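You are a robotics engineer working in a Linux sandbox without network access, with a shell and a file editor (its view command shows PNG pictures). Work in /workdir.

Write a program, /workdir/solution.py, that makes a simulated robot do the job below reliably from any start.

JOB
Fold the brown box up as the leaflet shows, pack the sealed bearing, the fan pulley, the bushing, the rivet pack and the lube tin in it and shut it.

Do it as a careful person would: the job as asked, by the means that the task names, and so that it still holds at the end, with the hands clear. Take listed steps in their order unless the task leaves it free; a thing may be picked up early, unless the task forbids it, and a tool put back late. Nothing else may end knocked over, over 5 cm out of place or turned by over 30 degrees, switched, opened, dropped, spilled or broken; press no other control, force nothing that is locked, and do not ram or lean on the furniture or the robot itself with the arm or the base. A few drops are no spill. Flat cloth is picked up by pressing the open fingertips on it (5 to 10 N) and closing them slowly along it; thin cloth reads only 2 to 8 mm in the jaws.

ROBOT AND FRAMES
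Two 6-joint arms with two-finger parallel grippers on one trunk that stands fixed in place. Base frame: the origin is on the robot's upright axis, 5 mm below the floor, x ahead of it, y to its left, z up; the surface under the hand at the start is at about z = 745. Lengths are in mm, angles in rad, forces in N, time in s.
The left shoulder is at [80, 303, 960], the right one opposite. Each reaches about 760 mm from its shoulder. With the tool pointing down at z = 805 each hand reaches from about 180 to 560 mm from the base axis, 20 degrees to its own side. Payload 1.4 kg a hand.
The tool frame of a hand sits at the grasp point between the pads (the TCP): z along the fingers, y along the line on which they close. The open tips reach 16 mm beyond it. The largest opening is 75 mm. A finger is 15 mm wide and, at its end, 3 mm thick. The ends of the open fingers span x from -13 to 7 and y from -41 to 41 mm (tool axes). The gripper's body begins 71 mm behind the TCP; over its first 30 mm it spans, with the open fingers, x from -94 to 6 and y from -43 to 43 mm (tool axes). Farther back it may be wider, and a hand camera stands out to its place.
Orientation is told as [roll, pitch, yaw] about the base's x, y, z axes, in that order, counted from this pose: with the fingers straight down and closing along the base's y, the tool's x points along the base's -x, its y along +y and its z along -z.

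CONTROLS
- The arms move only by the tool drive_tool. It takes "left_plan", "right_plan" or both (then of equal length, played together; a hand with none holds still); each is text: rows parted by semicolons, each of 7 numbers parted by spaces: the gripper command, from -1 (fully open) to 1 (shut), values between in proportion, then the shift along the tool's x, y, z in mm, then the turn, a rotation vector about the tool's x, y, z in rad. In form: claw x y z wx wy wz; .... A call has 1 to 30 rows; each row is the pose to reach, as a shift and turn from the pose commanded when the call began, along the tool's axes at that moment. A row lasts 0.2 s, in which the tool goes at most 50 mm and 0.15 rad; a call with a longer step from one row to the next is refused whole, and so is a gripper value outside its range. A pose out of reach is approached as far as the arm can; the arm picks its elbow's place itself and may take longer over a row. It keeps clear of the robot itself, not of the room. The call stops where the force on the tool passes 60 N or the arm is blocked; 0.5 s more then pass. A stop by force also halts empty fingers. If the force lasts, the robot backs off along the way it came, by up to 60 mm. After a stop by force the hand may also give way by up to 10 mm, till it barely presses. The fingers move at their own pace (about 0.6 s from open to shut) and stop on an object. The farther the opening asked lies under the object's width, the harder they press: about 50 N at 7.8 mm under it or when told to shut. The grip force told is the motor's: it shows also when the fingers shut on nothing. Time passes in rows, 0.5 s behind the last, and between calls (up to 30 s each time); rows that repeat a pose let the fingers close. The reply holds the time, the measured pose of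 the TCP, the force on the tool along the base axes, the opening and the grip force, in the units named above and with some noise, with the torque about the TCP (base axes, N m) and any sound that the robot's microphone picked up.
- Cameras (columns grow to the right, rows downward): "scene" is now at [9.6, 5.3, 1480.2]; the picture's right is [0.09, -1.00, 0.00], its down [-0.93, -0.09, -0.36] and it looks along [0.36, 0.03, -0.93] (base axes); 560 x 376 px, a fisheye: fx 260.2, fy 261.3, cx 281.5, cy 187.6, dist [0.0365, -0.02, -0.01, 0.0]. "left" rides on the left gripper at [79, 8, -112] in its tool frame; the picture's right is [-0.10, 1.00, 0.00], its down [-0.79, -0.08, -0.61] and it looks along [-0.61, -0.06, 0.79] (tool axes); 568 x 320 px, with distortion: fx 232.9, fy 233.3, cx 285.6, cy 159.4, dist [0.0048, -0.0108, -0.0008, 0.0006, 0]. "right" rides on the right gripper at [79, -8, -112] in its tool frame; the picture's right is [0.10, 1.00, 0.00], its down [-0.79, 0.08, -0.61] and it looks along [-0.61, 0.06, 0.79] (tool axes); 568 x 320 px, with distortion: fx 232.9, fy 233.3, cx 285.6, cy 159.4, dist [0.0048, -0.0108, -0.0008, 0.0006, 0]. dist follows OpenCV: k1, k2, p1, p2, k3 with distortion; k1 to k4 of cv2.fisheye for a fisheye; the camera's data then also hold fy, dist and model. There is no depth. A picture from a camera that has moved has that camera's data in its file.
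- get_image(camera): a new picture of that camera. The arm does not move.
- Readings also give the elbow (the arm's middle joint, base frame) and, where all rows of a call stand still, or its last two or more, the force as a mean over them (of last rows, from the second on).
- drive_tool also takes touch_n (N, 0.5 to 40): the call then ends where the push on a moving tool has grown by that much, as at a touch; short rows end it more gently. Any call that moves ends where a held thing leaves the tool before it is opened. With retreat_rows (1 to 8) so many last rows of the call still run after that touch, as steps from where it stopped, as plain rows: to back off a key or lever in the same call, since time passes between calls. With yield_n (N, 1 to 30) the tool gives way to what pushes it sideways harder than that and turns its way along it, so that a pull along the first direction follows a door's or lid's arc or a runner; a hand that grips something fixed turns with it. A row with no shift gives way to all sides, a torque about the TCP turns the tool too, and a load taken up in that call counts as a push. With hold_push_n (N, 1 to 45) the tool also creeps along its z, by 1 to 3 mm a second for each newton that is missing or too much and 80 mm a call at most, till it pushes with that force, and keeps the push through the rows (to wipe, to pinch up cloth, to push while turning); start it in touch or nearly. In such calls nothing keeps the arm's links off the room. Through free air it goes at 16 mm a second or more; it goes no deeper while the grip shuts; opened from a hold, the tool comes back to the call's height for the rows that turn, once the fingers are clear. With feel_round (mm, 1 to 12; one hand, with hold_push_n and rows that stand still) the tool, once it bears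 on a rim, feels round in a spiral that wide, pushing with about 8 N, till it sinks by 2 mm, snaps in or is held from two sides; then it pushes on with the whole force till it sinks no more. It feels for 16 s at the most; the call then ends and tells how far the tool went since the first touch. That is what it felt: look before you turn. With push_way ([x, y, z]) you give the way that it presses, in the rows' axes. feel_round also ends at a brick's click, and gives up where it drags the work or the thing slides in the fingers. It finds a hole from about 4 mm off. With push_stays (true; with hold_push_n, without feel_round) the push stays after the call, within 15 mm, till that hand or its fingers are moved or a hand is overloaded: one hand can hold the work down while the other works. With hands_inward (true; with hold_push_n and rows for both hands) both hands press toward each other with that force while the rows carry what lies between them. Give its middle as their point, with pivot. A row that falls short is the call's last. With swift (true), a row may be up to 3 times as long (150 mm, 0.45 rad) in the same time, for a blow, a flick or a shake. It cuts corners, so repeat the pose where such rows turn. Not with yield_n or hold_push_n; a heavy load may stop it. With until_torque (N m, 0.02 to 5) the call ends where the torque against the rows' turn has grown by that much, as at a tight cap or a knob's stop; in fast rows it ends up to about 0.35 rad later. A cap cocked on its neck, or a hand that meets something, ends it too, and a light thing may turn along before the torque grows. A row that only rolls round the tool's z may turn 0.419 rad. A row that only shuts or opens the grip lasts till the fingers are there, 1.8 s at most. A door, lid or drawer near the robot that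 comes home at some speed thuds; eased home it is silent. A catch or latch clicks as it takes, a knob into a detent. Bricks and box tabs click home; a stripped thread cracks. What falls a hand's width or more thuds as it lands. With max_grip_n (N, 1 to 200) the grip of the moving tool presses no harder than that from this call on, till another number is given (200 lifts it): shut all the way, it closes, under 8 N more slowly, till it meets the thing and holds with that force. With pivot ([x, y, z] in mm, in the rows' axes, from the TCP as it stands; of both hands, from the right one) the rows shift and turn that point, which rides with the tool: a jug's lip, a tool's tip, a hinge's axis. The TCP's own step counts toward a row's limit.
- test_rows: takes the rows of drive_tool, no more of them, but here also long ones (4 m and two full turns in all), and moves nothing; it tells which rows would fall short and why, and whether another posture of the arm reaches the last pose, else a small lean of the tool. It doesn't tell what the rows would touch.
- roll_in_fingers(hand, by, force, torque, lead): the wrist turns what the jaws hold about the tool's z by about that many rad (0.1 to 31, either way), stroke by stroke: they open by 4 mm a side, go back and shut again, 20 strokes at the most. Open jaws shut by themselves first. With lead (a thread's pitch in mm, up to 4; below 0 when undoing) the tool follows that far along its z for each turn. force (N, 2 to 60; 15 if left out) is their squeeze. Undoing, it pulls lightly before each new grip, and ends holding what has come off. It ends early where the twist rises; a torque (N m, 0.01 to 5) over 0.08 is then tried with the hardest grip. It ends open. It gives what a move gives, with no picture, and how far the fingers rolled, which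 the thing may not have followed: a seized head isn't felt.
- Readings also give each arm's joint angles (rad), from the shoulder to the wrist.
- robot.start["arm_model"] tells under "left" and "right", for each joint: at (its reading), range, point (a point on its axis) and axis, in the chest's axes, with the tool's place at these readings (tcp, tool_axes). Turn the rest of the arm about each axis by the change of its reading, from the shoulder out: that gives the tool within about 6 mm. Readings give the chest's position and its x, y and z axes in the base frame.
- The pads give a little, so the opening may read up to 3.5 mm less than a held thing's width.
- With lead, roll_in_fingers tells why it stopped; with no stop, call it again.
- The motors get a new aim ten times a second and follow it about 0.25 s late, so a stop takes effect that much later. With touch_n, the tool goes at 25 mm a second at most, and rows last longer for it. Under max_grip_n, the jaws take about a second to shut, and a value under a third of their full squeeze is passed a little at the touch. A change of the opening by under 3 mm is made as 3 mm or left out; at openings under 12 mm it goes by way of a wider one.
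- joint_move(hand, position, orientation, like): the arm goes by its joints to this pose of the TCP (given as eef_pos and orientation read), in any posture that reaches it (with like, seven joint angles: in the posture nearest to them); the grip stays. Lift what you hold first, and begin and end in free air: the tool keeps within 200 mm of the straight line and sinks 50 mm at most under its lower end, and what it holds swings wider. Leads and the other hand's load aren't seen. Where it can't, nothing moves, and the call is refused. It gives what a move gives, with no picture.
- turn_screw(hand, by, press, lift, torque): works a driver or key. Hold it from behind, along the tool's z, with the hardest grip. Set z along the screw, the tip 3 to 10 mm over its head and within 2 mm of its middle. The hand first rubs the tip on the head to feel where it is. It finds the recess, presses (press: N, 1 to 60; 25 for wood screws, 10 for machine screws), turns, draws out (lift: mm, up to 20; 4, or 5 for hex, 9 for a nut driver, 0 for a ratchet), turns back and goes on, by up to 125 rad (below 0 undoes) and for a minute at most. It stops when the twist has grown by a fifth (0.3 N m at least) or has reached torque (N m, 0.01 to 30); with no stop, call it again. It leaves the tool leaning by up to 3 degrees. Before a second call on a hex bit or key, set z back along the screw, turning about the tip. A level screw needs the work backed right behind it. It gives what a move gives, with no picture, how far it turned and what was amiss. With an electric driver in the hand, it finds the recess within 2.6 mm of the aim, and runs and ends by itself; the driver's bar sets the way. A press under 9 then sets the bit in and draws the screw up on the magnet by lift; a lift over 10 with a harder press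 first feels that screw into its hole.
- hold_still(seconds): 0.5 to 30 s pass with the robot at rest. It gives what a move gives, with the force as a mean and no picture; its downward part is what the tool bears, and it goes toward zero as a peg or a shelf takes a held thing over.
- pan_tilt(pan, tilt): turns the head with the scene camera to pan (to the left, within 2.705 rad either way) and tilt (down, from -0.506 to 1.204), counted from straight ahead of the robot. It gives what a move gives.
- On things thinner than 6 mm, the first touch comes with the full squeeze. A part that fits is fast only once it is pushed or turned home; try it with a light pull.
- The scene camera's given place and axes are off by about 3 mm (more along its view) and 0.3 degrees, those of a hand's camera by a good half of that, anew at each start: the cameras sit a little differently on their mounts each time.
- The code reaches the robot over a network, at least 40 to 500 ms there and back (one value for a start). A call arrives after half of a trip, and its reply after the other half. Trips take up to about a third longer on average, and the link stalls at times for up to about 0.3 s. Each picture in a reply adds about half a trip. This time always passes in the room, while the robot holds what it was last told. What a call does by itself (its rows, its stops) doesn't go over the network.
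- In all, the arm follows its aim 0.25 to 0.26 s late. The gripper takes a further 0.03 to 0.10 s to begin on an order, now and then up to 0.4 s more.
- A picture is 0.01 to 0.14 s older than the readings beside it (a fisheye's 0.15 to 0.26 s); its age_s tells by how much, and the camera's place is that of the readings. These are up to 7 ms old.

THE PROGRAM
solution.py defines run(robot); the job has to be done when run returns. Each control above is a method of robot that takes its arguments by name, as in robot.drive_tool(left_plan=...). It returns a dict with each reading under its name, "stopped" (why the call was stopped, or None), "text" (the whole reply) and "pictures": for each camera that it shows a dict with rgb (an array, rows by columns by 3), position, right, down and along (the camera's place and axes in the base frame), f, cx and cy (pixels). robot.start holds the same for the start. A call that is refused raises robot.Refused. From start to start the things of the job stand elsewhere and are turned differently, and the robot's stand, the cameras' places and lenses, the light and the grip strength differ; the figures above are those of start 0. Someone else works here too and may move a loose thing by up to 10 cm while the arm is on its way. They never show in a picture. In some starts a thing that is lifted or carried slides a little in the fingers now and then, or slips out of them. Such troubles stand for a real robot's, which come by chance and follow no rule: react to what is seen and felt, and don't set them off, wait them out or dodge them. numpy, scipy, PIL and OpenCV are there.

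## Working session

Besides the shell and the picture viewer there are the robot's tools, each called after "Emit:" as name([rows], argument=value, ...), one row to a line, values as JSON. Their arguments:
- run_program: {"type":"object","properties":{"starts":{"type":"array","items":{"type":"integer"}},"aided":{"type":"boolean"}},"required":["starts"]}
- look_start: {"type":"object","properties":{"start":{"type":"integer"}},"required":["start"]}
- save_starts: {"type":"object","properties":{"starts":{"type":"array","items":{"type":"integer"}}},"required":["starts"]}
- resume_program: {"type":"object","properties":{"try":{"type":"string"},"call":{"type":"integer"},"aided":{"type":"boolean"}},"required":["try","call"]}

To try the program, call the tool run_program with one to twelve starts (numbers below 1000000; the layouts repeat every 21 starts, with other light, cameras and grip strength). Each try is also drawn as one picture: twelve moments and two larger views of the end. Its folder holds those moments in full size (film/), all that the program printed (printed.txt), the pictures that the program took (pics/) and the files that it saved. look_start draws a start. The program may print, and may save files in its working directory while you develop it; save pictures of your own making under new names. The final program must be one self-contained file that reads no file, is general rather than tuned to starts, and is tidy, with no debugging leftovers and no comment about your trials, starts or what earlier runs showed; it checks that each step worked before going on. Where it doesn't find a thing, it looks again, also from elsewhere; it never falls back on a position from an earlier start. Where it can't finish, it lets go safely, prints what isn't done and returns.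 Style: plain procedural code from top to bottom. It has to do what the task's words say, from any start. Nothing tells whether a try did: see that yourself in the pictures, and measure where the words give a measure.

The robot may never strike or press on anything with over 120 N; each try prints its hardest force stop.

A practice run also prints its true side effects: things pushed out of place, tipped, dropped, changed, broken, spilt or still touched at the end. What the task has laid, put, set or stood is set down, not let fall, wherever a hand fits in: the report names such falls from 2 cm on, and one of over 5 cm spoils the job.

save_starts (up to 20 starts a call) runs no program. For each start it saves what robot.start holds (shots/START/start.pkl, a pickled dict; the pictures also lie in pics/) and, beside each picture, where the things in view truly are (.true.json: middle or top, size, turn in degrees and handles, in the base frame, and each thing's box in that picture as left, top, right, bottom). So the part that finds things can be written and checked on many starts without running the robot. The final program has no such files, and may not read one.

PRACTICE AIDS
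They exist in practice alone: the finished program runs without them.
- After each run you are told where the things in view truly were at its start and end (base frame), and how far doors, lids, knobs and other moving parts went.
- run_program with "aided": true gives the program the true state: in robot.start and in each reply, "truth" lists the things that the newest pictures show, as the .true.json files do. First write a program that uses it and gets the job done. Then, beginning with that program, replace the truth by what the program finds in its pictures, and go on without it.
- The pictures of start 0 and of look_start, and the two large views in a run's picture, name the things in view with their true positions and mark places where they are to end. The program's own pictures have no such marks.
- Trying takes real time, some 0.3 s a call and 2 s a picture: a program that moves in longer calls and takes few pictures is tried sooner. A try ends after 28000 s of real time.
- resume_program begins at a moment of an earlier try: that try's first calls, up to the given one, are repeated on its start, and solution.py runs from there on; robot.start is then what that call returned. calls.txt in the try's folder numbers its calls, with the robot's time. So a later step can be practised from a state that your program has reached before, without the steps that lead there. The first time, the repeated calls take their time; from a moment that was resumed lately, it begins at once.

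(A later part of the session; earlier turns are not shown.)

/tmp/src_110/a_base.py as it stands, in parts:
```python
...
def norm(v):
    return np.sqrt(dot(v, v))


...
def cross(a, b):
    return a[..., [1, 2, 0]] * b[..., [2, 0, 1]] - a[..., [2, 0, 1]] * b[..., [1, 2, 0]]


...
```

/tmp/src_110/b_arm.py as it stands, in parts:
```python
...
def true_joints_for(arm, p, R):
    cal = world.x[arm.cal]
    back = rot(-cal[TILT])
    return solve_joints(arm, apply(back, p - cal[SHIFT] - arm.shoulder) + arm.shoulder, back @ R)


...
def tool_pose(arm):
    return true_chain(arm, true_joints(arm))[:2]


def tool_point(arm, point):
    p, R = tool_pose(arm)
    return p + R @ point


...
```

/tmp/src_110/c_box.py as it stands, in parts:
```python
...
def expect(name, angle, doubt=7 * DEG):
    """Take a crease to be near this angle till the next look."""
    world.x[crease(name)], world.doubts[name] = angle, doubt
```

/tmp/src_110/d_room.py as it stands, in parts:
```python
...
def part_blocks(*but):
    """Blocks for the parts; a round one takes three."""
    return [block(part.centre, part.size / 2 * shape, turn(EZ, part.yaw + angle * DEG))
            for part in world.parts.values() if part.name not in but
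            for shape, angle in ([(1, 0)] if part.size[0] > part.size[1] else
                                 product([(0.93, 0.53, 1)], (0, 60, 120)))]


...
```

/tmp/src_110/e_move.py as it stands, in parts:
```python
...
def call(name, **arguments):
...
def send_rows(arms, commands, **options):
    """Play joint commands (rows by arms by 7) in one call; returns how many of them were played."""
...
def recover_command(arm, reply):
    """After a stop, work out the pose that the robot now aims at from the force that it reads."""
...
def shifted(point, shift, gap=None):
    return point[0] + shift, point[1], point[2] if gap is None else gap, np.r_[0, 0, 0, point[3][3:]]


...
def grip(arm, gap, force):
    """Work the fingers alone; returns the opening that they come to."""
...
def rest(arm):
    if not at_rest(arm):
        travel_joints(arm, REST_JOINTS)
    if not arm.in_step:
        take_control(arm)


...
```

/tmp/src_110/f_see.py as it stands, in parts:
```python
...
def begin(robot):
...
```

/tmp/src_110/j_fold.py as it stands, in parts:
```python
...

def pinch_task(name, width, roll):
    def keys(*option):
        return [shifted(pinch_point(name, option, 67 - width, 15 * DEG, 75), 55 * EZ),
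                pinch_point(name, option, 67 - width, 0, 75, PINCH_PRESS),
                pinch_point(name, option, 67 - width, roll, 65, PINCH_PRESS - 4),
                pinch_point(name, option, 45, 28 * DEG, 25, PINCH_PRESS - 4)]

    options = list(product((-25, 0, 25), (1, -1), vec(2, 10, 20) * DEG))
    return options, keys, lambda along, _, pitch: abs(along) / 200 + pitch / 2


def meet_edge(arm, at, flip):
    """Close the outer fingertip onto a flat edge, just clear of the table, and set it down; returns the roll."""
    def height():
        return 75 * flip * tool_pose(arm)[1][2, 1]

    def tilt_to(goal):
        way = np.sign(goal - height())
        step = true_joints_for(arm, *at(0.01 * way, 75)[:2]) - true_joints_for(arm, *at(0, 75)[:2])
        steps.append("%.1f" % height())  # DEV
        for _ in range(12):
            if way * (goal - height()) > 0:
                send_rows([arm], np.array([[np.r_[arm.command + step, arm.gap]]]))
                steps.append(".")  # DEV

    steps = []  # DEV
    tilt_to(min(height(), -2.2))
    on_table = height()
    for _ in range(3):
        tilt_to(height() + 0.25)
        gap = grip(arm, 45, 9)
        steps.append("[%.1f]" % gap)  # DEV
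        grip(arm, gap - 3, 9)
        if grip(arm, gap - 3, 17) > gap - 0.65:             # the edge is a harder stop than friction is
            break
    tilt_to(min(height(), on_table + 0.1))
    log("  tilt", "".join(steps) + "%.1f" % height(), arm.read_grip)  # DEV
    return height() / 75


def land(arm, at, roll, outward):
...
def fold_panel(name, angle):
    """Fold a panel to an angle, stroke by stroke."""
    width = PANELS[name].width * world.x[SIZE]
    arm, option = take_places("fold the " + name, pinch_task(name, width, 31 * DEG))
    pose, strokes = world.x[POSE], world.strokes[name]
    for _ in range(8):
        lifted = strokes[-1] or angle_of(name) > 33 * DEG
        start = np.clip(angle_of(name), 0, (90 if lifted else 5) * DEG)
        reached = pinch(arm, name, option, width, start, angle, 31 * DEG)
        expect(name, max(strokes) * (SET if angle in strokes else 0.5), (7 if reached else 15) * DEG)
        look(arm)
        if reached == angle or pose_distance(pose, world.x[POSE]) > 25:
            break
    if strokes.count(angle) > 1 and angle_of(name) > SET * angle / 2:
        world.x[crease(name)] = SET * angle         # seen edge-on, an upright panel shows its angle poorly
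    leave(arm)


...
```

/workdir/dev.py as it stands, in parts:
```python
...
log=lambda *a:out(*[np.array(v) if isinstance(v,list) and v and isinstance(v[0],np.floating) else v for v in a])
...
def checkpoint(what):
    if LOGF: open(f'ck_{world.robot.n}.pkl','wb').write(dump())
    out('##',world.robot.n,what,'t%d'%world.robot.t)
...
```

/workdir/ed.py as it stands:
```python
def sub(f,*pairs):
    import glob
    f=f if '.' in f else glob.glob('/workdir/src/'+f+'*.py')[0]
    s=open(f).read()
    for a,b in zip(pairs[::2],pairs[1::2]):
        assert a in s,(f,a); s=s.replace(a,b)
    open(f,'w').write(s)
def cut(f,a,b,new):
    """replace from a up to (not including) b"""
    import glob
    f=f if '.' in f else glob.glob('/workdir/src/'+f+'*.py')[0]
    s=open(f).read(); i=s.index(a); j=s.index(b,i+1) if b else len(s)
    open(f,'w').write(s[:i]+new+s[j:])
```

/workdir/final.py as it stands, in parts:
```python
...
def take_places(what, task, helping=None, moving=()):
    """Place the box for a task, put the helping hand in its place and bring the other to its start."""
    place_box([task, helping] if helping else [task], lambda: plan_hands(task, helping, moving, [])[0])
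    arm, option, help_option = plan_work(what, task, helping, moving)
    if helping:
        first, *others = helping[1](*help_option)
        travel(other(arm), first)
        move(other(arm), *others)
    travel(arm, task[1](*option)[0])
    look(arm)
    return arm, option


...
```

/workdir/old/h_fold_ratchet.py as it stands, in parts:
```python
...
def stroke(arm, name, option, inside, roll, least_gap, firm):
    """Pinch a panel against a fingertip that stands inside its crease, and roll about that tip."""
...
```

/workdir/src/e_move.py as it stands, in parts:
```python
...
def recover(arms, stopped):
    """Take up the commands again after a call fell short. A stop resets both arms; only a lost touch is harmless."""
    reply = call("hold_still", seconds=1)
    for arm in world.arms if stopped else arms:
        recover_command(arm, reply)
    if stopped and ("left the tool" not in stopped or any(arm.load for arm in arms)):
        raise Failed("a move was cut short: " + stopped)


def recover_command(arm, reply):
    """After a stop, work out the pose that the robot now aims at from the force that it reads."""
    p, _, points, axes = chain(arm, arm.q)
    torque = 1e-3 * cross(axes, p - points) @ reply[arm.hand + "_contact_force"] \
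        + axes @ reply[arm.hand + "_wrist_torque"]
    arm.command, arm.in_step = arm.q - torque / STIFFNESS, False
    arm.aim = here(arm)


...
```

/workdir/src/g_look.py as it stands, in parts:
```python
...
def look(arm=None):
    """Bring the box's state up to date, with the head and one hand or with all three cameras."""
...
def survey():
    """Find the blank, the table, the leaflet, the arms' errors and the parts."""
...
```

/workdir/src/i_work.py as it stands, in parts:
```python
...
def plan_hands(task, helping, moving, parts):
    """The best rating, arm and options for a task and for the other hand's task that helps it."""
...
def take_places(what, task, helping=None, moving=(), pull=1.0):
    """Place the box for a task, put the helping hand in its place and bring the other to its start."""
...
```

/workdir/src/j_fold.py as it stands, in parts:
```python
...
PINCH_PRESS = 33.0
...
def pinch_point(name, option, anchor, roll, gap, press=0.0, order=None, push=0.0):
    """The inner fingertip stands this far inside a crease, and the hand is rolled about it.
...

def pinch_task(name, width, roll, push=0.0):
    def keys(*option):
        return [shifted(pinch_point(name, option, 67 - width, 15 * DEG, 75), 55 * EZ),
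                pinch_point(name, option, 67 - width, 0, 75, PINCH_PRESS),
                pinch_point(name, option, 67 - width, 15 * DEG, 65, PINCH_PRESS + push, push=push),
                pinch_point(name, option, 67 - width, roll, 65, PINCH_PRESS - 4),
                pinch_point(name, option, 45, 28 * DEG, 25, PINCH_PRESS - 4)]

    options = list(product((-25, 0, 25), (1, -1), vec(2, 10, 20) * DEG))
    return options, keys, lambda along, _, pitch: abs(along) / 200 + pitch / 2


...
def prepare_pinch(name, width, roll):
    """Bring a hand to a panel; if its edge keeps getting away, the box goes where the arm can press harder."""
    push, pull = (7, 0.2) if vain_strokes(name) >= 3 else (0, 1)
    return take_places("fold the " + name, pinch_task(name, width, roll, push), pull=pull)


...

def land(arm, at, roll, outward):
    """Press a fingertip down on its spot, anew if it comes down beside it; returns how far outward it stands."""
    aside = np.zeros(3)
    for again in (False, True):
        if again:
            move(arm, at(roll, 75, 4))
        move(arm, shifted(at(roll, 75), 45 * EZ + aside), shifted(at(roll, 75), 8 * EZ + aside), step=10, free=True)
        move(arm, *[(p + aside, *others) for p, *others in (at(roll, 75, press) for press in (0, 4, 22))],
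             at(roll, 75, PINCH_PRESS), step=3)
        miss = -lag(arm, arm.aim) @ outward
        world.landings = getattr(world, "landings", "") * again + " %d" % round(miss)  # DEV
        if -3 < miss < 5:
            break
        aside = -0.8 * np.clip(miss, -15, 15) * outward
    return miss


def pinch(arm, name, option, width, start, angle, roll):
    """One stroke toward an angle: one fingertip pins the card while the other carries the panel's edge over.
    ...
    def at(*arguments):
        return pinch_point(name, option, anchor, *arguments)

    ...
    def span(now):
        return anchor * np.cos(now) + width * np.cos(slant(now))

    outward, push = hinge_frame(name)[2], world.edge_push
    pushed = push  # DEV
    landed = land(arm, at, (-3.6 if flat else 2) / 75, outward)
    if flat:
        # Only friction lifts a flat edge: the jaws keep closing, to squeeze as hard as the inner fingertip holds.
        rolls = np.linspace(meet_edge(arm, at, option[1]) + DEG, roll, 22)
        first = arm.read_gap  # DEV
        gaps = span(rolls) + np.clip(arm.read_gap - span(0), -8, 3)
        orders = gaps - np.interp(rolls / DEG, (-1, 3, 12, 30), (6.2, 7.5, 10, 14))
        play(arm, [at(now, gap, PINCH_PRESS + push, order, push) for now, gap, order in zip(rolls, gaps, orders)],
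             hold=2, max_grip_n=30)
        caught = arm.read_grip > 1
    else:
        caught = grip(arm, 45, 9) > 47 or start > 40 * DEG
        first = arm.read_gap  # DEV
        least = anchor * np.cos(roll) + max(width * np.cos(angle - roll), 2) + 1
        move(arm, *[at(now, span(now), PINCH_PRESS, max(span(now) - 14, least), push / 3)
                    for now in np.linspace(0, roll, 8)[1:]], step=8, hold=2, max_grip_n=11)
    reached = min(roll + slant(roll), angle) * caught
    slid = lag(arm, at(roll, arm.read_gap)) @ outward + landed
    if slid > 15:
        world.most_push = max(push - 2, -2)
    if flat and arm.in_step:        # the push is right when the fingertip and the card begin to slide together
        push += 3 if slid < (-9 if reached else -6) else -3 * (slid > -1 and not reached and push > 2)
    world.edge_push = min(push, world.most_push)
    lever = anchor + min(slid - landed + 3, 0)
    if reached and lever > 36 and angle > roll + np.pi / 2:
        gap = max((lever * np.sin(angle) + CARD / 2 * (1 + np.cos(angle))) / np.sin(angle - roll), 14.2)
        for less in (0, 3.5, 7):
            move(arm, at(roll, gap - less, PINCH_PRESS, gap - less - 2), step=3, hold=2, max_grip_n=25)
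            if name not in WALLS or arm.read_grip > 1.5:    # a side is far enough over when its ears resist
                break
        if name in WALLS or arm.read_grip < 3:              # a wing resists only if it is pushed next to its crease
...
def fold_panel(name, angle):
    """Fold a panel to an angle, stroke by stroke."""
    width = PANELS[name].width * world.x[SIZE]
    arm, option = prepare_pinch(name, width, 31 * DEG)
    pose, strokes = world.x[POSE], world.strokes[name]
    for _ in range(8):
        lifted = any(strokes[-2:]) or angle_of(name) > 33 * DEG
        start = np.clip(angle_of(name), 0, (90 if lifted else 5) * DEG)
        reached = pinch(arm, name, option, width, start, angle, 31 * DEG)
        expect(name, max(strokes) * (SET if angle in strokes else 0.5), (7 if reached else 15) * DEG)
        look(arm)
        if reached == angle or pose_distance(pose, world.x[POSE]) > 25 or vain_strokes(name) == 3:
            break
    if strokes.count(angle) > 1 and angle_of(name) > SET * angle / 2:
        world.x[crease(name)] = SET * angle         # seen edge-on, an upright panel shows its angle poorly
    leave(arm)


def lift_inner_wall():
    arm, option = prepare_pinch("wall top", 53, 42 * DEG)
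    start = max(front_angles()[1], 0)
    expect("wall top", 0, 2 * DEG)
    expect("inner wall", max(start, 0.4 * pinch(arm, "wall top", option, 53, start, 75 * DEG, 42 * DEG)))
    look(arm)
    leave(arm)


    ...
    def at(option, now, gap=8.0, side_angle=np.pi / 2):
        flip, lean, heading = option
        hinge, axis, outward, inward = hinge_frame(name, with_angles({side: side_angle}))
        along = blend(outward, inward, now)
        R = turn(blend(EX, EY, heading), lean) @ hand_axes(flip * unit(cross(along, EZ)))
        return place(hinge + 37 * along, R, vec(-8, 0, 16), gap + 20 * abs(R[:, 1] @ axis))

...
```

```bash
cd /workdir && cat src/i_work.py && cat exp_edge.py && cat t28.py t29.py && cat exp_full.py exp_from.py
```

```text
# ---------------------------------------------------------------- placing the box and the hands

HOLD_GAP = 60.0
GOOD_RATING = 2.6
PITCHES = np.arange(-20, 41, 10) * DEG


def holding(spots, press):
    """The task of pressing both fingertips on flat card, at one of these places in the box frame."""
    def keys(x, y, heading, pitch):
        point = place(box_point(x, y, CARD / 2), hand_axes(blend(EX, EY, heading), pitch),
                      fingertip(0, pitch), HOLD_GAP, -press * EZ)
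        return [shifted(point, 70 * EZ), shifted(point, 0), point]

    options = [(*spot, heading, pitch) for spot, heading, pitch
               in product(spots, np.arange(0, 360, 30) * DEG, vec(-20, 15, 35) * DEG)]
    return options, keys, lambda x, y, *_: spots[x, y]


def swept_blocks(arm, points):
    return [ball for p, R, _, _ in points for ball in arm_blocks(arm, true_joints_for(arm, p, R))]


def plan_hands(task, helping, moving, parts):
    """The best rating, arm and options for a task and for the other hand's task that helps it."""
    best = 0, None, None, None
    for rating, arm, option in ranked(*task, blocks=parts, touched=card_blocks(moving), count=5):
        if not helping:
            return rating, arm, option, None
        if best[0] > rating - 0.1:
            break
        keys = task[1](*option)
        guarded = [ball for p, R, gap, force in keys
                   for ball in guard_blocks(arm, true_joints_for(arm, p, R), gap, force)]
        blocks = parts + card_blocks(flat_panels()) + swept_blocks(arm, keys)
        for second, _, help_option in ranked(*helping, [other(arm)], blocks, guarded=guarded):
            both = max(min(rating, second) + 0.2 * (rating + second - 6), 0.01)
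            if both > best[0]:
                best = both, arm, option, help_option
    return best


def pose_change(start, end):
    return np.concatenate([(end - start)[..., :2], wrap(end - start)[..., 2:]], -1)


def pose_distance(start, end):
    return norm(pose_change(start, end) * [1, 0.7, 170])


def card_on_way(poses, count):
    """Points of the card at so many stages of a slide to each of these poses."""
    stages = world.x[POSE] + np.linspace(0, pose_change(world.x[POSE], poses), count)
    origin, R = box_pose()
    points = (card_points(world.x, SLAB_POINTS[::4], SLAB_PANEL[::4]) - origin) @ R
    return points @ turn(EZ, -stages[..., 2]) + (stages * [1, 1, 0] + origin * EZ)[..., None, :]


def slide_effort():
    """What a slide costs; it is more trouble with a flat or a laden box."""
    return 3 if not upright_walls() else 1 if world.packed else 0.3


def reachable_poses(pull):
    """The present pose and those that the box can be slid to, each with a cost that pulls toward the work pose."""
    poses = world.work_pose + vec(*product(range(-150, 121, 25), range(-320, 321, 40), np.arange(-50, 51, 10) * DEG))
    points = card_on_way(poses, 4)
    room = distance(points, fixed_blocks()).min(-1)
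    overhang = (off_table(points[-1]) * (points[-1, ..., 2] < table_height() + 6)).max(-1)
    steady = np.maximum(off_table(points[-1].mean(-2)), off_table(poses) + 30) < -70
    usable = (room.min(0) > np.minimum(room[0], 20) - 2) & (room[-1] > 20) & steady
    in_way = sum((norm(points[1:, usable] - world.parts[name].centre).min((0, 2)) < 52)
                 * (20 if name in world.unmovable else 0.1) for name in loose_parts())
    efforts = slide_effort() + np.maximum(overhang[usable] - 30, 0) / 150
    poses = np.vstack([world.x[POSE], poses[usable]])
    return poses, pull * pose_distance(poses, world.work_pose) / 200 + np.r_[0, in_way + efforts]


def best_pose(tasks, rating_here, pull):
    """Where the box had best be for one hand's task or for both hands' tasks."""
    poses, costs = reachable_poses(pull)
    shapes = [(*stack([keys(*option) for option in options])[:2], vec(*[cost(*option) for option in options]))
              for options, keys, cost in tasks]

    def in_reach(pose, arm, p, R, option_costs):
        change, origin = pose_change(poses[0], pose), box_pose()[0]
        turning = turn(EZ, change[2])
        ease = joint_ease(arm, true_joints_for(arm, (p - origin) @ turning.T + origin + change * [1, 1, 0],
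                                               turning @ R))
        return ((2 + np.minimum(ease, 1) - option_costs) * (ease > 0)).max()

    hopes, best, best_value, trials = GOOD_RATING - costs, poses[0], -9, 0
    while trials < 30 and hopes.max() > best_value + 0.02:
        k = hopes.argmax()
        reach = vec(*[[in_reach(poses[k], arm, *shape) for arm in world.arms] for shape in shapes])
        bound = np.minimum(reach[0], reach[1:, ::-1].min(0, initial=3)).max()
        if bound > 0 and bound - costs[k] < hopes[k] - 0.01:
            hopes[k] = bound - costs[k]
            continue
        if bound > 0:
            move_box(poses[k])
            rating, trials = min(rating_here(), GOOD_RATING), trials + 1
            move_box(poses[0])
            if rating > 0 and rating - costs[k] > best_value \
                    and (k == 0 or ranked(*slide_task(poses[k]), touched=card_blocks(FRONT))):
                best, best_value = poses[k], rating - costs[k]
            hopes = np.minimum(hopes, max(rating, 1.5) + pose_distance(poses, poses[k]) / 60 - costs)
        hopes[k] = -np.inf
    return best


def upright_walls():
    return [name for name in WALLS if angle_of(name) > 70 * DEG]


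def slide_point(pose, option, share, held=True):
    """The jaws hold a wall, or press on the floor beside it, and have gone this share of the way to a pose."""
    wall, by_wall, lean, *posture = option
    origin, change, angle = box_pose()[0], pose_change(world.x[POSE], pose), angle_of(wall) + lean
    if by_wall:
        p, R, gap, force = crease_point(wall, posture, 0, polar(26, angle), angle - 88 * DEG,
                                        0.0 if held else 26.0 if world.packed else 50.0)
    else:
        p, R, gap, force = crease_point(wall, posture, 0, (-100, CARD / 2), 0.0, 75.0, (0, -12 * held))
    turning = turn(EZ, share * change[2])
    return origin + share * change * [1, 1, 0] + turning @ (p - origin), turning @ R, gap, force


def slide_task(pose):
    def keys(*option):
        return [shifted(slide_point(pose, option, 0, False), 55 * EZ)] \
            + [slide_point(pose, option, share) for share in (0, 0.5, 1)]

    def cost(wall, by_wall, lean, *posture):
        loosens_tabs = world.locked and wall == "front wall"
        return crease_cost(*posture) + (lean + loosens_tabs if by_wall else 1.3)

    holds = [(wall, 1, 0) for wall in upright_walls()] + [(wall, 0, 0) for wall in WALLS if not world.packed] \
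        + [(wall, 1, 24 * DEG) for wall in upright_walls() if max(map(angle_of, FRONT_EARS)) < 30 * DEG]
    return [(*hold, *posture) for hold in holds for posture in crease_options((-60, -30, 0, 30, 60))], keys, cost


def slide_box(pose):
    """Take the box to this x, y and yaw."""
    def at(share, held=True):
        return slide_point(pose, option, share, held)

    arm, option = choose("slide the box", *slide_task(pose),
                         blocks=part_blocks(*world.packed), touched=card_blocks(FRONT))
    travel(arm, shifted(at(0, False), 55 * EZ))
    look(arm)
    move(arm, shifted(at(0, False), 55 * EZ), at(0, False), step=10, free=True)
    move(arm, at(0), hold=8, max_grip_n=25)
    if option[1] and arm.read_gap < 1:
        raise Failed("the fingers missed the " + option[0])
    move(arm, *map(at, np.linspace(0, 1, 7)[1:]), step=10, hold=2, free=bool(option[1]))
    move(arm, at(1, False), hold=3)
    move_box(world.x[POSE] + pose_change(world.x[POSE], pose))
    move(arm, shifted(arm.aim, 40 * EZ), shifted(arm.aim, 70 * EZ, 75.0), step=12)
    leave(arm)


def place_box(tasks, rating_here, pull=1.0):
    for _ in range(4):
        pose = best_pose(tasks, rating_here, pull)
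        if pose_distance(world.x[POSE], pose) < 8:
            break
        log("slide", pose * [1, 1, 1 / DEG])  # DEV
        if make_room([block(point, (0, 0, 0), pad=15) for point in card_on_way(pose, 4)[1:].reshape(-1, 3)]):
            slide_box(pose)


def plan_work(what, task, helping=None, moving=()):
    """The arm and the options for a task and its helping task, with the parts that hinder them put aside."""
    unhindered, arm, option, _ = plan_hands(task, helping, moving, [])
    plan = plan_hands(task, helping, moving, part_blocks())
    if plan[0] < min(unhindered, GOOD_RATING) - 0.2:
        make_room(swept_blocks(arm, task[1](*option)))
        plan = plan_hands(task, helping, moving, part_blocks())
    if not plan[0]:
        raise Failed("the arms have no room to " + what)
    log("plan", what, plan[1].hand[0], np.round(plan[2], 1).tolist(), np.round(plan[3] or [], 1).tolist(), round(plan[0] - 2, 2))  # DEV
    return plan[1:]


def take_places(what, task, helping=None, moving=(), pull=1.0):
    """Place the box for a task, put the helping hand in its place and bring the other to its start."""
    place_box([task, helping] if helping else [task], lambda: plan_hands(task, helping, moving, [])[0], pull)
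    arm, option, help_option = plan_work(what, task, helping, moving)
    if helping:
        first, *others = helping[1](*help_option)
        travel(other(arm), first)
        move(other(arm), *others)
    travel(arm, task[1](*option)[0])
    look(arm)
    return arm, option


def work(arm, points, step=6.0, **options):
    """Follow a path while the holding hand leans against its sideways force."""
    path, holder = through(arm.aim, points, step), other(arm)
    p, R, gap, force = holder.aim
    leaning = [(p, R, gap, np.r_[-0.8 * point[3][:2], force[2:]]) for point in path]
    play_joints([track(arm, path), track(holder, leaning)], **options)
    arm.aim, holder.aim = path[-1], leaning[-1]


def bend(arm, points, stride=5):
    """Work along points a few at a time, and adjust their forces by how far the hand lags or leads."""
    effort = 1.0
    efforts = []  # DEV
    for first in range(0, len(points), stride):
        work(arm, [(p, R, gap, force * np.repeat((effort, 1), 3))
                   for p, R, gap, force in points[first:first + stride]], 9)
        q = true_joints(arm)
        push = joint_loads(arm, q, arm.aim[3])[1]
        behind = push @ (true_joints_for(arm, *arm.aim[:2]) - q) / (push @ (push / STIFFNESS) + 0.02)
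        efforts.append("%.1f %s" % (effort * (1 + behind), trs(world.last)))  # DEV
        effort = np.clip(effort * (1 + 0.7 * behind), 0.4, 1.8)
    log(" | ".join(efforts))  # DEV


def leave(arm):
    """Take both hands away from the box."""
    rest(arm)
    holder = other(arm)
    if not at_rest(holder):
        move(holder, shifted(holder.aim, 0), shifted(holder.aim, 70 * EZ), step=20)
        rest(holder)
    take_stock()


import dev,os
from dev import *
SET=((15,7),(20,7),(12,7))
def run(rb):
    begin(rb); survey(); checkpoint('edge')
    dev.place_box=lambda *a,**k:0
    play0=dev.play
    def play(a,path,**k):
        if len(path)==22 and k.get('max_grip_n')==30: k['max_grip_n']=cap
        play0(a,path,**k)
    dev.play=play
    for name,w,roll in (('left side',48,31),('right side',48,31),('wall top',53,42),('left wing',39,31),('right wing',39,31),('flap',40,31)):
        task=pinch_task(name,w,roll*DEG)
        if plan_hands(task,None,(),part_blocks())[0]<2.02: continue
        arm,option=take_places(name,task); strokes=world.strokes[name]
        for cap,push in SET:
            world.edge_push=push; world.most_push=11
            r=pinch(arm,name,option,w,0,140*DEG,roll*DEG)
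            expect(name if roll<40 else 'inner wall',.4*max(strokes),15*DEG); look(arm)
            if r: break
        rest(arm)
import sys,glob,re
K={'left side':'Ls','right side':'Rs','wall top':'I','left wing':'Lw','right wing':'Rw','flap':'Fl'}
for d in sorted(sum([glob.glob(f'runs/{a}*') for a in sys.argv[1:]],[])):
    o=[];name=None;T={};t=None;box=None
    for l in open(d+'/log.txt'):
        w=l.split()
        if not w: continue
        T.update(re.findall(r'(\w+)=(-?\d+)',l))
        m=re.match(r'plan (?:fold the )?(.*?) [lr] \[',l)
        if m and m[1] in K and m[1]!=name: name=m[1]; o.append('|'+K[name])
        if w[0]=='tilt': t=l
        b=re.search(r'box=\((\d+),(-?\d+)',l); mv=0
        if b:
            b=complex(int(b[1]),int(b[2])); mv=abs(b-box) if box else 0; box=b
        if w[0]=='pinch' and t:
            a=int(T.get(K[name],0)); v=[float(x) for x in re.search(r'\[(.*)\] want',l)[1].split()]
            o.append('%s:%d%s(g%d%s,h%d,b%d)'%(re.search(r' e(-?\d+)',l)[1],a,'' if 'want 0' in l else '*',v[0],'+'*(t.count('[')-1),v[3],mv)); t=None
    print(d[14:],*o)
"""outer finger's load share in meet_edge"""
import sys,re,rec,glob
from dev import *
for d in sorted(sum([glob.glob(f'runs/{a}*') for a in sys.argv[1:]],[])):
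    L=rec.load(d)[1:]; seq=[]; cnt=0; last=None
    undump([x[3] for x in L if 'world' in x[3]][30]['world'])
    for nm,k,r,note in L:
        arm=[a for a in world.arms if a.hand+'_plan' in k]
        if len(arm)!=1: seq=[]; continue
        arm=arm[0]; read_arm(arm,r); rows=k[arm.hand+'_plan'].count(';')+1
        F=np.array(r[arm.hand+'_contact_force'])@arm.read_R; T=1000*np.array(r[arm.hand+'_wrist_torque'])@arm.read_R
        y=(T[0]+16*F[1])/min(F[2],-1)
        if rows>=22 and k.get('max_grip_n') and len(seq)>2:
            f=-np.sign(seq[0][3]) if 0 else np.sign(arm.read_R[2,1]); key=(arm.hand,tuple((arm.read_p//90)[:2]))
            if key!=last: print(d[14:],note['n'],' '.join(('[%d]'%g if n==5 else '')+'%.0f:%d'%(10*f*(h-seq[0][3]),round(10*(0.5+f*yy/g))) for n,yy,g,h in seq[:24]))
            last=key; seq=[]
        elif rows in(1,5) and seq: seq.append((rows,y,arm.read_gap,75*arm.read_R[2,1]))
        else: seq=[(rows,y,arm.read_gap,75*arm.read_R[2,1])]
import dev
from dev import *
def run(rb): dev.run(rb); checkpoint('end')
import dev,os
from dev import *
RUN,CK='095_start66',1042
def run(rb):
    restore(rb,RUN,CK)
    for f in (fold_tray,fold_front,fold_lid,pack_parts,shut_box)[3*world.tray_ready:]: f()
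    checkpoint('end')
```

```bash
cd /workdir && grep -n "def read_arm" -A22 src/b_arm.py && ./py t29.py 116 | cut -c1-220 | head -24; grep -n "edge_push\|most_push" src/*.py; cat ed.py
```

```text
128:def read_arm(arm, reply):
129-    arm.read_p = np.array(reply[arm.hand + "_eef_pos"])
130-    arm.read_R = Rotation.from_euler("xyz", reply[arm.hand + "_orientation"]).as_matrix() @ TOOL_DOWN
131-    arm.q = solve_joints(arm, arm.read_p, arm.read_R)
132-    arm.read_gap = reply[arm.hand + "_finger_gap"]
133-    arm.read_grip = reply[arm.hand + "_grip_force"]
134-
135-
44 68 -0:1 1:0 1:0 2:-1 13:-1 [64]14:-1 14:-1 14:-1 14:-1 13:0 13:0 9:1 4:1 -4:2
44 88 -0:1 1:0 1:-1 4:-1 18:-1 [64]17:-1 17:0 17:0 17:0 16:0 13:0 12:1 0:1 -4:1
44 103 0:3 -0:2 1:1 5:-1 [65]-4:0
44 149 -0:2 0:1 1:0 1:-1 5:-1 [65]15:-1 15:-1 13:-1 13:0 13:0 13:0 9:0 4:1 -4:2
44 183 0:0 0:0 0:-1 7:-1 [63]-3:0
src/f_see.py:263:    world.edge_push, world.most_push, world.strokes = 3.0, 11.0, {name: [0] for name in PANELS}
src/j_fold.py:130:    outward, push = hinge_frame(name)[2], world.edge_push
src/j_fold.py:151:        world.most_push = max(push - 2, -2)
src/j_fold.py:154:    world.edge_push = min(push, world.most_push)
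def sub(f,*pairs):
    import glob
    f=f if '.' in f else glob.glob('/workdir/src/'+f+'*.py')[0]
    s=open(f).read()
    for a,b in zip(pairs[::2],pairs[1::2]):
        assert a in s,(f,a); s=s.replace(a,b)
    open(f,'w').write(s)
def cut(f,a,b,new):
    """replace from a up to (not including) b"""
    import glob
    f=f if '.' in f else glob.glob('/workdir/src/'+f+'*.py')[0]
    s=open(f).read(); i=s.index(a); j=s.index(b,i+1) if b else len(s)
    open(f,'w').write(s[:i]+new+s[j:])Traceback (most recent call last):
  File "/workdir/t29.py", line 6, in <module>
    undump([x[3] for x in L if 'world' in x[3]][30]['world'])
           ~~~~~~~~~~~~~~~~~~~~~~~~~~~~~~~~~~~~^^^^
IndexError: list index out of range
```

```bash
cd /workdir && ls runs | tail -32 | tr '\n' ' '; ./py t29.py 111 2>/dev/null | cut -c1-200 | head -40; ./py t28.py 111 112 113 114 115 116 | cut -c1-260
```

```text
101_start75 101_start76 101_start81 101_start82 101_start83 101_start94 102_start94 103_start94 104_start67 105_start67 106_start67 107_start67 108_start67 109_start67 110_start84 110_start85 110_start86 110_start87 110_start88 110_start89 110_start90 110_start91 111_start90 112_start90 113_start90 114_start90 115_start90 116_start44 116_start75 116_start85 116_start88 116_start90 90
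90
90
90
90
44 |Ls 7:0(g64,h-1,b0) 7:40*(g64,h-15,b0) |Rs 7:0(g65,h0,b0) 7:5(g66,h-6,b0) 7:47*(g61,h-8,b0) |I 7:0(g65,h-2,b0) 7:37*(g62,h-11,b0) |Rw 7:2(g63,h2,b8) 7:47*(g63,h-6,b0)
75 |I 7:48*(g64,h-14,b0) |Fl 7:59*(g66,h-2,b13)
85 |Rs 7:0(g64,h54,b0) 7:25*(g62,h32,b5) |Rw 7:5(g62,h45,b22) 7:36*(g62,h36,b34) |Fl 7:45*(g64,h34,b30)
88 |Ls 7:0(g64+,h-1,b0) 7:0(g65,h-1,b0) 7:0(g61,h-3,b0) |Rs 7:2(g65,h-2,b0) 7:37*(g60,h-21,b0) |I 7:2(g64,h-5,b0) 7:38*(g62,h-12,b3) |Lw 7:48*(g61,h-11,b7)
90 |Ls 7:0(g54++,h-16,b0) 7:0(g63++,h-7,b3) 7:0(g61++,h-5,b4) |I 7:3(g63,h-11,b0) 7:38*(g65,h-13,b9) |Fl 7:0(g65,h-3,b8) 7:2(g65,h-5,b0) 7:46*(g64,h-16,b3)
```

```bash
cd /workdir && sed -i 's/\[30\]\[.world.\]/[-1]["world"]/' t29.py && ./py t29.py 116 110_start8 2>&1 | cut -c1-170 | head -64
```

```text
84 69 0:10 3:10 [69]5:1 [69]5:0 [69]5:1 4:6 1:8
84 100 0:10 3:10 [67]4:1 [67]4:1 [67]4:0 4:3 1:7
84 276 -0:-1 -2:0 -6:0 -7:0 -5:-1 1:-1 [64]-11:1 [61]-11:0 [61]-11:0 -10:-1 -4:-1 [59]-2:-1 [59]-4:-1 [59]-4:-1
84 489 -0:2 -0:2 -0:0 1:-1 10:-1 [64]7:-1 [64]7:-1 [64]7:-1 7:-1 7:-1 7:-1 7:-1 -0:0
84 583 -0:6 -0:6 -1:6 -1:8 -4:10 -4:9 -4:9 -3:8 -1:7 1:4 [72]2:2 [69]2:1 [69]2:1 5:-1 [63]-0:0 [63]-0:0 [63]-0:0 -0:1 -0:1 -1:2 -3:5
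84 674 0:11 1:11 5:10 [70]12:2 [70]12:2 [70]10:2 8:4 6:9 4:10 -1:11
84 722 0:1 3:-1 [63]-1:0 [63]-1:0 [63]-1:0
85 65 0:5 3:4 [65]1:1 [65]1:0 [65]1:0 1:1 1:1
85 169 -0:7 -0:7 -0:7 -0:8 -2:9 -6:10 -6:10 -5:9 -5:9 -2:8 [64]-0:1 [64]-0:1 [64]-0:0 -1:1 -1:2 -4:4 -7:7
85 234 0:2 -0:2 7:0 [64]0:0 [64]0:0 [64]0:0
85 454 0:2 -0:1 -0:1 1:0 4:0 16:0 [65]18:0 [65]18:-1 [65]18:0 18:-1 18:0 16:0 16:0 11:1 10:1 6:2 -3:2
85 533 -0:10 4:8 [71]5:1 [71]5:1 [71]4:1 4:2 -0:8
85 620 0:8 3:5 [64]3:-1 [64]3:0 [64]3:0 3:0 2:0 1:3 -2:6
85 643 0:8 1:7 3:2 [61]6:-1 [59]7:-1 [59]8:-1 11:-1 15:-1 [59]18:-1 [59]18:-1 [59]18:-1 18:-1 18:0 15:-1 9:0 2:0 -3:4
85 691 -0:2 1:1 1:1 1:0 10:0 [63]12:0 [63]12:0 [63]12:0 12:0 12:0 12:0 12:0 11:1 10:1 8:3 2:2 -4:3
86 81 -0:-1 3:-1 2:-1 2:-1 1:0 1:0 -5:0 -10:0 -10:1 -10:0 -9:0 -9:0 -9:-1 -5:-1 4:-1 [62]1:-1 [62]1:-1 [62]1:-1 1:-1 1:-1 1:0 1:0 0:0 -2:2
86 297 -0:-1 -0:-1 10:-1 [64]0:0 [64]0:0 [64]-1:0
86 493 -0:0 -0:-1 -0:0 -1:0 -4:2 -4:3 -5:4 -5:6 -7:8 -8:9 -9:10 -9:10 -9:10 -9:10 -9:10 -9:9 -7:8 -5:7 -5:5 -4:4 -4:3 -4:1 -1:-1 [62]-7:0
86 654 -0:9 -1:10 -4:11 -4:10 -3:10 -1:10 1:8 [72]5:2 [72]5:2 [70]5:2 5:1 12:-1 [63]7:-1 [63]7:-1 [63]7:-1 7:0 6:0 4:3 -3:5
86 720 -0:9 -6:11 -5:10 -4:10 -4:10 -1:9 [70]4:2 [70]4:2 [68]4:1 4:0 8:-2 [62]21:-1 [61]25:-1 [61]25:0 28:-1 [60]29:-1 [60]29:-1 [60]29:-1 28:-1 28:0 23:0 18:0 10:0 1:0
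86 777 0:-1 7:-1 [63]-7:0 [63]-7:0 [63]-7:0
86 838 0:0 -1:0 1:0 1:0 3:-1 12:-1 [65]10:-1 [65]10:-1 [65]10:-1 11:0 10:-1 8:0 7:1 1:3 -3:3
87 98 0:9 -1:10 -1:8 -1:10 -3:9 -3:11 -4:11 -6:11 -6:11 -14:11 -18:11 -18:11 -17:11 -16:10 -14:10 -14:10 -13:10 -6:10 [69]1:6 [68]-1:6 [68]-1:6 1:6 2:4 2:3
87 360 -0:8 5:-1 [72]2:1 [72]1:1 [71]-0:3 1:-1 7:-1 [68]7:-1 [68]7:-1 [68]7:-1 4:0 -1:2
87 575 -0:2 1:2 1:1 3:0 3:-1 12:-1 [64]10:-1 [64]10:-1 [64]12:-1 12:0 10:0 10:0 10:0 10:0 7:1 4:3 -0:3 -4:4
87 805 -0:8 3:6 6:0 [70]5:1 [70]5:1 [69]4:2 5:0 10:-1 [65]8:-1 [65]8:-1 [65]9:-1 8:-1 7:0 5:2 1:5 -1:6
87 877 0:0 4:0 [63]-9:1 [64]-7:0 [64]-7:0
87 950 0:2 0:1 3:-1 7:-1 [64]1:-1 [64]1:-1 [64]1:-1
88 73 0:2 0:2 1:0 2:-1 2:-1 10:-1 [65]10:-1 [65]12:-1 [65]12:-1 12:-1 12:-1 12:-1 12:0 10:0 8:1 7:1 -4:2
88 230 0:8 3:8 8:-1 [73]6:-1 [73]6:-1 [73]6:-1 7:0 3:3 3:3 1:5 -2:8
88 478 0:3 0:2 1:1 1:1 2:-1 4:-1 17:0 [66]19:-1 [66]20:-1 [66]19:-1 20:-1 20:0 19:0 19:0 19:0 19:0 13:0 7:2 4:2 -4:2
88 662 -0:11 4:4 [72]4:4 [72]4:3 [71]3:4 7:0 [64]2:3 [64]2:2 [62]0:3 3:0 [57]0:1 [57]0:1 [57]0:0
88 736 0:-1 2:-2 5:-2 [65]-1:-2 [65]-1:-2 [65]-0:-1
88 795 -0:2 -0:1 1:-1 3:-1 5:-1 [64]5:-1 [64]5:-1 [64]5:-1 5:0 5:-1 4:0 4:0 4:0 2:0 -4:1
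89 73 -0:4 -0:2 1:1 2:0 4:-1 15:-1 [64]15:-1 [64]15:-2 [64]15:-1 15:-1 15:-1 15:0 15:0 13:0 12:2 10:3 3:3 -5:5
89 235 -0:1 2:-1 5:-1 [69]-3:1 [68]-1:0 [68]-1:-1
89 251 -0:0 4:-1 [69]-1:1 [66]-1:0 [66]-1:0 0:-1 4:-1 [59]-4:0 [59]-2:-1 [58]-1:-1
89 477 -0:3 -0:2 0:3 -0:3 -0:3 -1:4 -1:5 -3:6 -3:7 -3:9 -4:10 -4:10 -4:9 -4:9 -3:9 -3:9 -1:7 -1:5 0:4 0:4 0:2 -1:2 1:0 [64]-2:0
89 552 0:1 1:0 7:-2 [67]-0:1 [66]-0:0 [65]-1:1 -1:-1 4:-2 [63]5:-2 [63]5:-2 [63]5:-2 6:-2 4:-1 3:-1
89 653 0:5 4:0 [70]-1:3 [70]-1:2 [69]-3:2 1:0 [69]2:0 [69]2:0 [69]1:0
89 709 0:-1 0:-1 1:-1 1:-1 16:-1 [63]9:-1 [64]9:-1 [64]9:-1 9:-1 8:-1 6:0 5:0 2:2 -0:2
44 68 -0:1 1:0 1:0 2:-1 13:-1 [64]14:-1 14:-1 14:-1 14:-1 13:0 13:0 9:1 4:1 -4:2
44 88 -0:1 1:0 1:-1 4:-1 18:-1 [64]17:-1 17:0 17:0 17:0 16:0 13:0 12:1 0:1 -4:1
44 103 0:3 -0:2 1:1 5:-1 [65]-4:0
44 149 -0:2 0:1 1:0 1:-1 5:-1 [65]15:-1 15:-1 13:-1 13:0 13:0 13:0 9:0 4:1 -4:2
44 183 0:0 0:0 0:-1 7:-1 [63]-3:0
75 79 -0:3 -0:3 -0:3 -1:3 -1:4 -2:5 -3:8 -5:8 -6:9 -6:9 -7:9 -9:10 -12:11 -12:11 -11:10 -11:10 -10:10 -10:10 -7:8 -5:7 [65]-3:2 [65]-3:2 [64]-3:2 -5:2
75 105 0:1 1:0 2:-1 11:-1 [66]10:-1 [66]10:-1 [66]10:-1 10:-1 10:0 9:0 9:0 9:0 7:1 6:2 5:2 -4:3
85 64 0:5 1:4 4:-1 [64]0:-1 [64]0:-1 [64]0:-2
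85 93 -0:0 -0:-1 3:-1 15:-1 [62]10:-1 8:0 8:0 3:1 -4:1
88 70 -0:4 1:3 4:0 [70]1:2 [68]1:1 [68]1:1 1:1 4:0 8:0 [64]5:1 6:1 4:1 3:1 1:2
88 124 0:1 1:0 1:-1 3:-1 15:-1 [65]15:-1 15:-1 15:0 14:-1 14:0 14:0 12:1 4:1 -2:2
88 168 0:2 0:1 -1:0 1:-1 5:-1 [64]10:-1 10:-1 10:-1 8:0 8:0 7:0 6:0 -1:1 -6:3
88 202 -0:1 1:1 4:0 9:0 [61]-2:1
90 107 0:6 -0:6 -1:7 -1:7 -1:8 -2:8 -3:9 -5:9 -6:10 -8:11 -10:11 -16:11 -15:10 -13:10 -12:10 -12:10 -12:10 -10:10 -5:9 [61]-6:5 [57]-8:5 [57]-8:5 -8:5 -6:5
90 249 -0:2 1:1 1:0 2:-1 5:-1 14:-1 [64]22:-1 22:-1 23:0 20:0 20:0 19:0 16:0 8:1 -0:1 -5:4
90 276 0:1 -0:1 1:-1 5:-1 [65]2:0
```

```bash
cd /workdir && cat > e1.py <<'E'
from ed import *
sub('b_arm','''    arm.read_grip = reply[arm.hand + "_grip_force"]
''','''    arm.read_grip = reply[arm.hand + "_grip_force"]
    arm.read_force, arm.read_torque = (vec(*reply[arm.hand + key]) for key in ("_contact_force", "_wrist_torque"))
''')
sub('e_move','''    reply = call("hold_still", seconds=1)
    for arm in world.arms if stopped else arms:
        recover_command(arm, reply)''','''    call("hold_still", seconds=1)
    for arm in world.arms if stopped else arms:
        recover_command(arm)''','def recover_command(arm, reply):','def recover_command(arm):',
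'''    torque = 1e-3 * cross(axes, p - points) @ reply[arm.hand + "_contact_force"] \\
        + axes @ reply[arm.hand + "_wrist_torque"]
''','''    torque = 1e-3 * cross(axes, p - points) @ arm.read_force + axes @ arm.read_torque
''')
cut('j_fold','def pinch_task','def land','''def pinch_task(name, width, roll):
    def keys(*option):
        return [shifted(pinch_point(name, option, 67 - width, 15 * DEG, 75), 55 * EZ),
                pinch_point(name, option, 67 - width, 0, 75, PINCH_PRESS),
                pinch_point(name, option, 67 - width, roll, 65, PINCH_PRESS - 4),
                pinch_point(name, option, 45, 28 * DEG, 25, PINCH_PRESS - 4)]

    options = list(product((-25, 0, 25), (1, -1), vec(2, 10, 20) * DEG))
    return options, keys, lambda along, _, pitch: abs(along) / 200 + pitch / 2


def edge_squeeze(name):
    """A weak squeeze loses an edge and a strong one drags the fingertip, so another is tried after each vain stroke."""
    vain_strokes = np.append(world.strokes[name][:0:-1], 1).nonzero()[0][0]
    return (21, 28, 17)[vain_strokes % 3]


def meet_edge(arm, at, flip):
    """Close the outer fingertip onto a flat edge, just clear of the table, and set it down; returns the roll."""
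    def height():
        return 75 * flip * tool_pose(arm)[1][2, 1]

    def outer_load():
        force, torque = arm.read_force @ arm.read_R, 1000 * arm.read_torque @ arm.read_R
        return 0.5 + flip * (torque[0] + 16 * force[1]) / min(force[2], -1) / arm.read_gap

    def outer_tip():
        return tool_point(arm, vec(0, flip * arm.read_gap / 2, 16))

    def tilt(way, done):
        step = true_joints_for(arm, *at(0.01 * way, 75)[:2]) - true_joints_for(arm, *at(0, 75)[:2])
        steps.append("%.1f/%d" % (height(), round(10 * outer_load())))  # DEV
        for _ in range(16):
            if not done():
                send_rows([arm], np.array([[np.r_[arm.command + step, arm.gap]]]))
                steps.append(".")  # DEV

    steps = []  # DEV
    tilt(-1, lambda: outer_load() > 0.08 or height() < -5)
    tilt(1, lambda: outer_load() < 0.3)
    on_table, set_down = height(), outer_tip()
    for _ in range(3):
        clear = height() + 0.25
        tilt(1, lambda: height() > clear)
        gap = grip(arm, 45, 9)
        steps.append("[%.1f %.0f]" % (gap, norm(outer_tip() - set_down)))  # DEV
        if norm(outer_tip() - set_down) > 9:
            break
        grip(arm, gap - 3, 9)
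        if grip(arm, gap - 3, 17) > gap - 0.65:             # the edge is a harder stop than friction is
            break
    tilt(-1, lambda: outer_load() > 0.08 or height() < on_table - 0.3)
    log("  tilt", " ".join(steps).replace(" .", ".") + " %.1f/%d" % (height(), round(10 * outer_load())), arm.read_grip)  # DEV
    return height() / 75


''')
sub('j_fold','roll, 22)','roll, 40)','hold=2, max_grip_n=30)\n        caught','hold=2, max_grip_n=edge_squeeze(name))\n        caught',
'''    if flat and arm.in_step:        # the push is right when the fingertip and the card begin to slide together
        push += 3 if slid < (-9 if reached else -6) else -3 * (slid > -1 and not reached and push > 2)
''','''    if flat and arm.in_step:        # the push is right when the fingertip and the card begin to slide together
        push += 3 * (slid < (-9 if reached else -6))
''',
'arm, option = prepare_pinch(name, width, 31 * DEG)','arm, option = take_places("fold the " + name, pinch_task(name, width, 31 * DEG))',
' or vain_strokes(name) == 3','',
'arm, option = prepare_pinch("wall top", 53, 42 * DEG)','arm, option = take_places("fold the wall top", pinch_task("wall top", 53, 42 * DEG))')
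sub('i_work',', moving=(), pull=1.0):',', moving=()):','moving, [])[0], pull)','moving, [])[0])')
sub('f_see','= 3.0, 11.0,','= 5.0, 11.0,')
E
python e1.py; diff <(sed -n '/^def pinch_task/,/^    return/p' /tmp/src_110/j_fold.py) <(sed -n '/^def pinch_task/,/^    return/p' src/j_fold.py); grep -n "recover_command" src/*.py *.py | head
cat > exp_edge.py <<'E'
import dev,os
from dev import *
def run(rb):
    begin(rb); survey(); checkpoint('edge')
    dev.place_box=lambda *a,**k:0
    for name,w,roll in (('left side',48,31),('right side',48,31),('wall top',53,42),('left wing',39,31),('right wing',39,31),('flap',40,31)):
        task=pinch_task(name,w,roll*DEG)
        if plan_hands(task,None,(),part_blocks())[0]<2.02: continue
        arm,option=take_places(name,task); strokes=world.strokes[name]
        for k in range(4):
            r=pinch(arm,name,option,w,0,140*DEG,roll*DEG)
            expect(name if roll<40 else 'inner wall',.4*max(strokes),15*DEG); look(arm)
            if r: break
        rest(arm)
E
cp exp_edge.py exp.py; cat stub.py
```

```text
src/e_move.py:72:        recover_command(arm)
src/e_move.py:77:def recover_command(arm):
e1.py:8:        recover_command(arm, reply)''','''    call("hold_still", seconds=1)
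e1.py:10:        recover_command(arm)''','def recover_command(arm, reply):','def recover_command(arm):',
final.py:564:        recover_command(arm, reply)
final.py:569:def recover_command(arm, reply):
t15.py:9:read_arm(arm,r0); recover_command(arm,r0); c0=arm.command
t16.py:15:            read_arm(arm,r); recover_command(arm,r)
t17.py:10:        read_arm(arm,r0); recover_command(arm,r0); c0=arm.command; q0=arm.q; pp=arm.read_p
t21.py:9:        undump(note['world']); arm=world.arms[k['camera']=='right']; c=arm.command.copy(); recover_command(arm,last)
import sys,traceback
sys.path.insert(0,'/workdir')
import rec, exp, dev
def run(robot):
    dev.LOGF=open('log.txt','w')
    try: exp.run(rec.Rec(robot))
    except Exception as e:
        t=('EXC',repr(e),[f'{f.name}:{f.lineno}' for f in traceback.extract_tb(e.__traceback__)[1:]]); print(*t); dev.out(*t)
```

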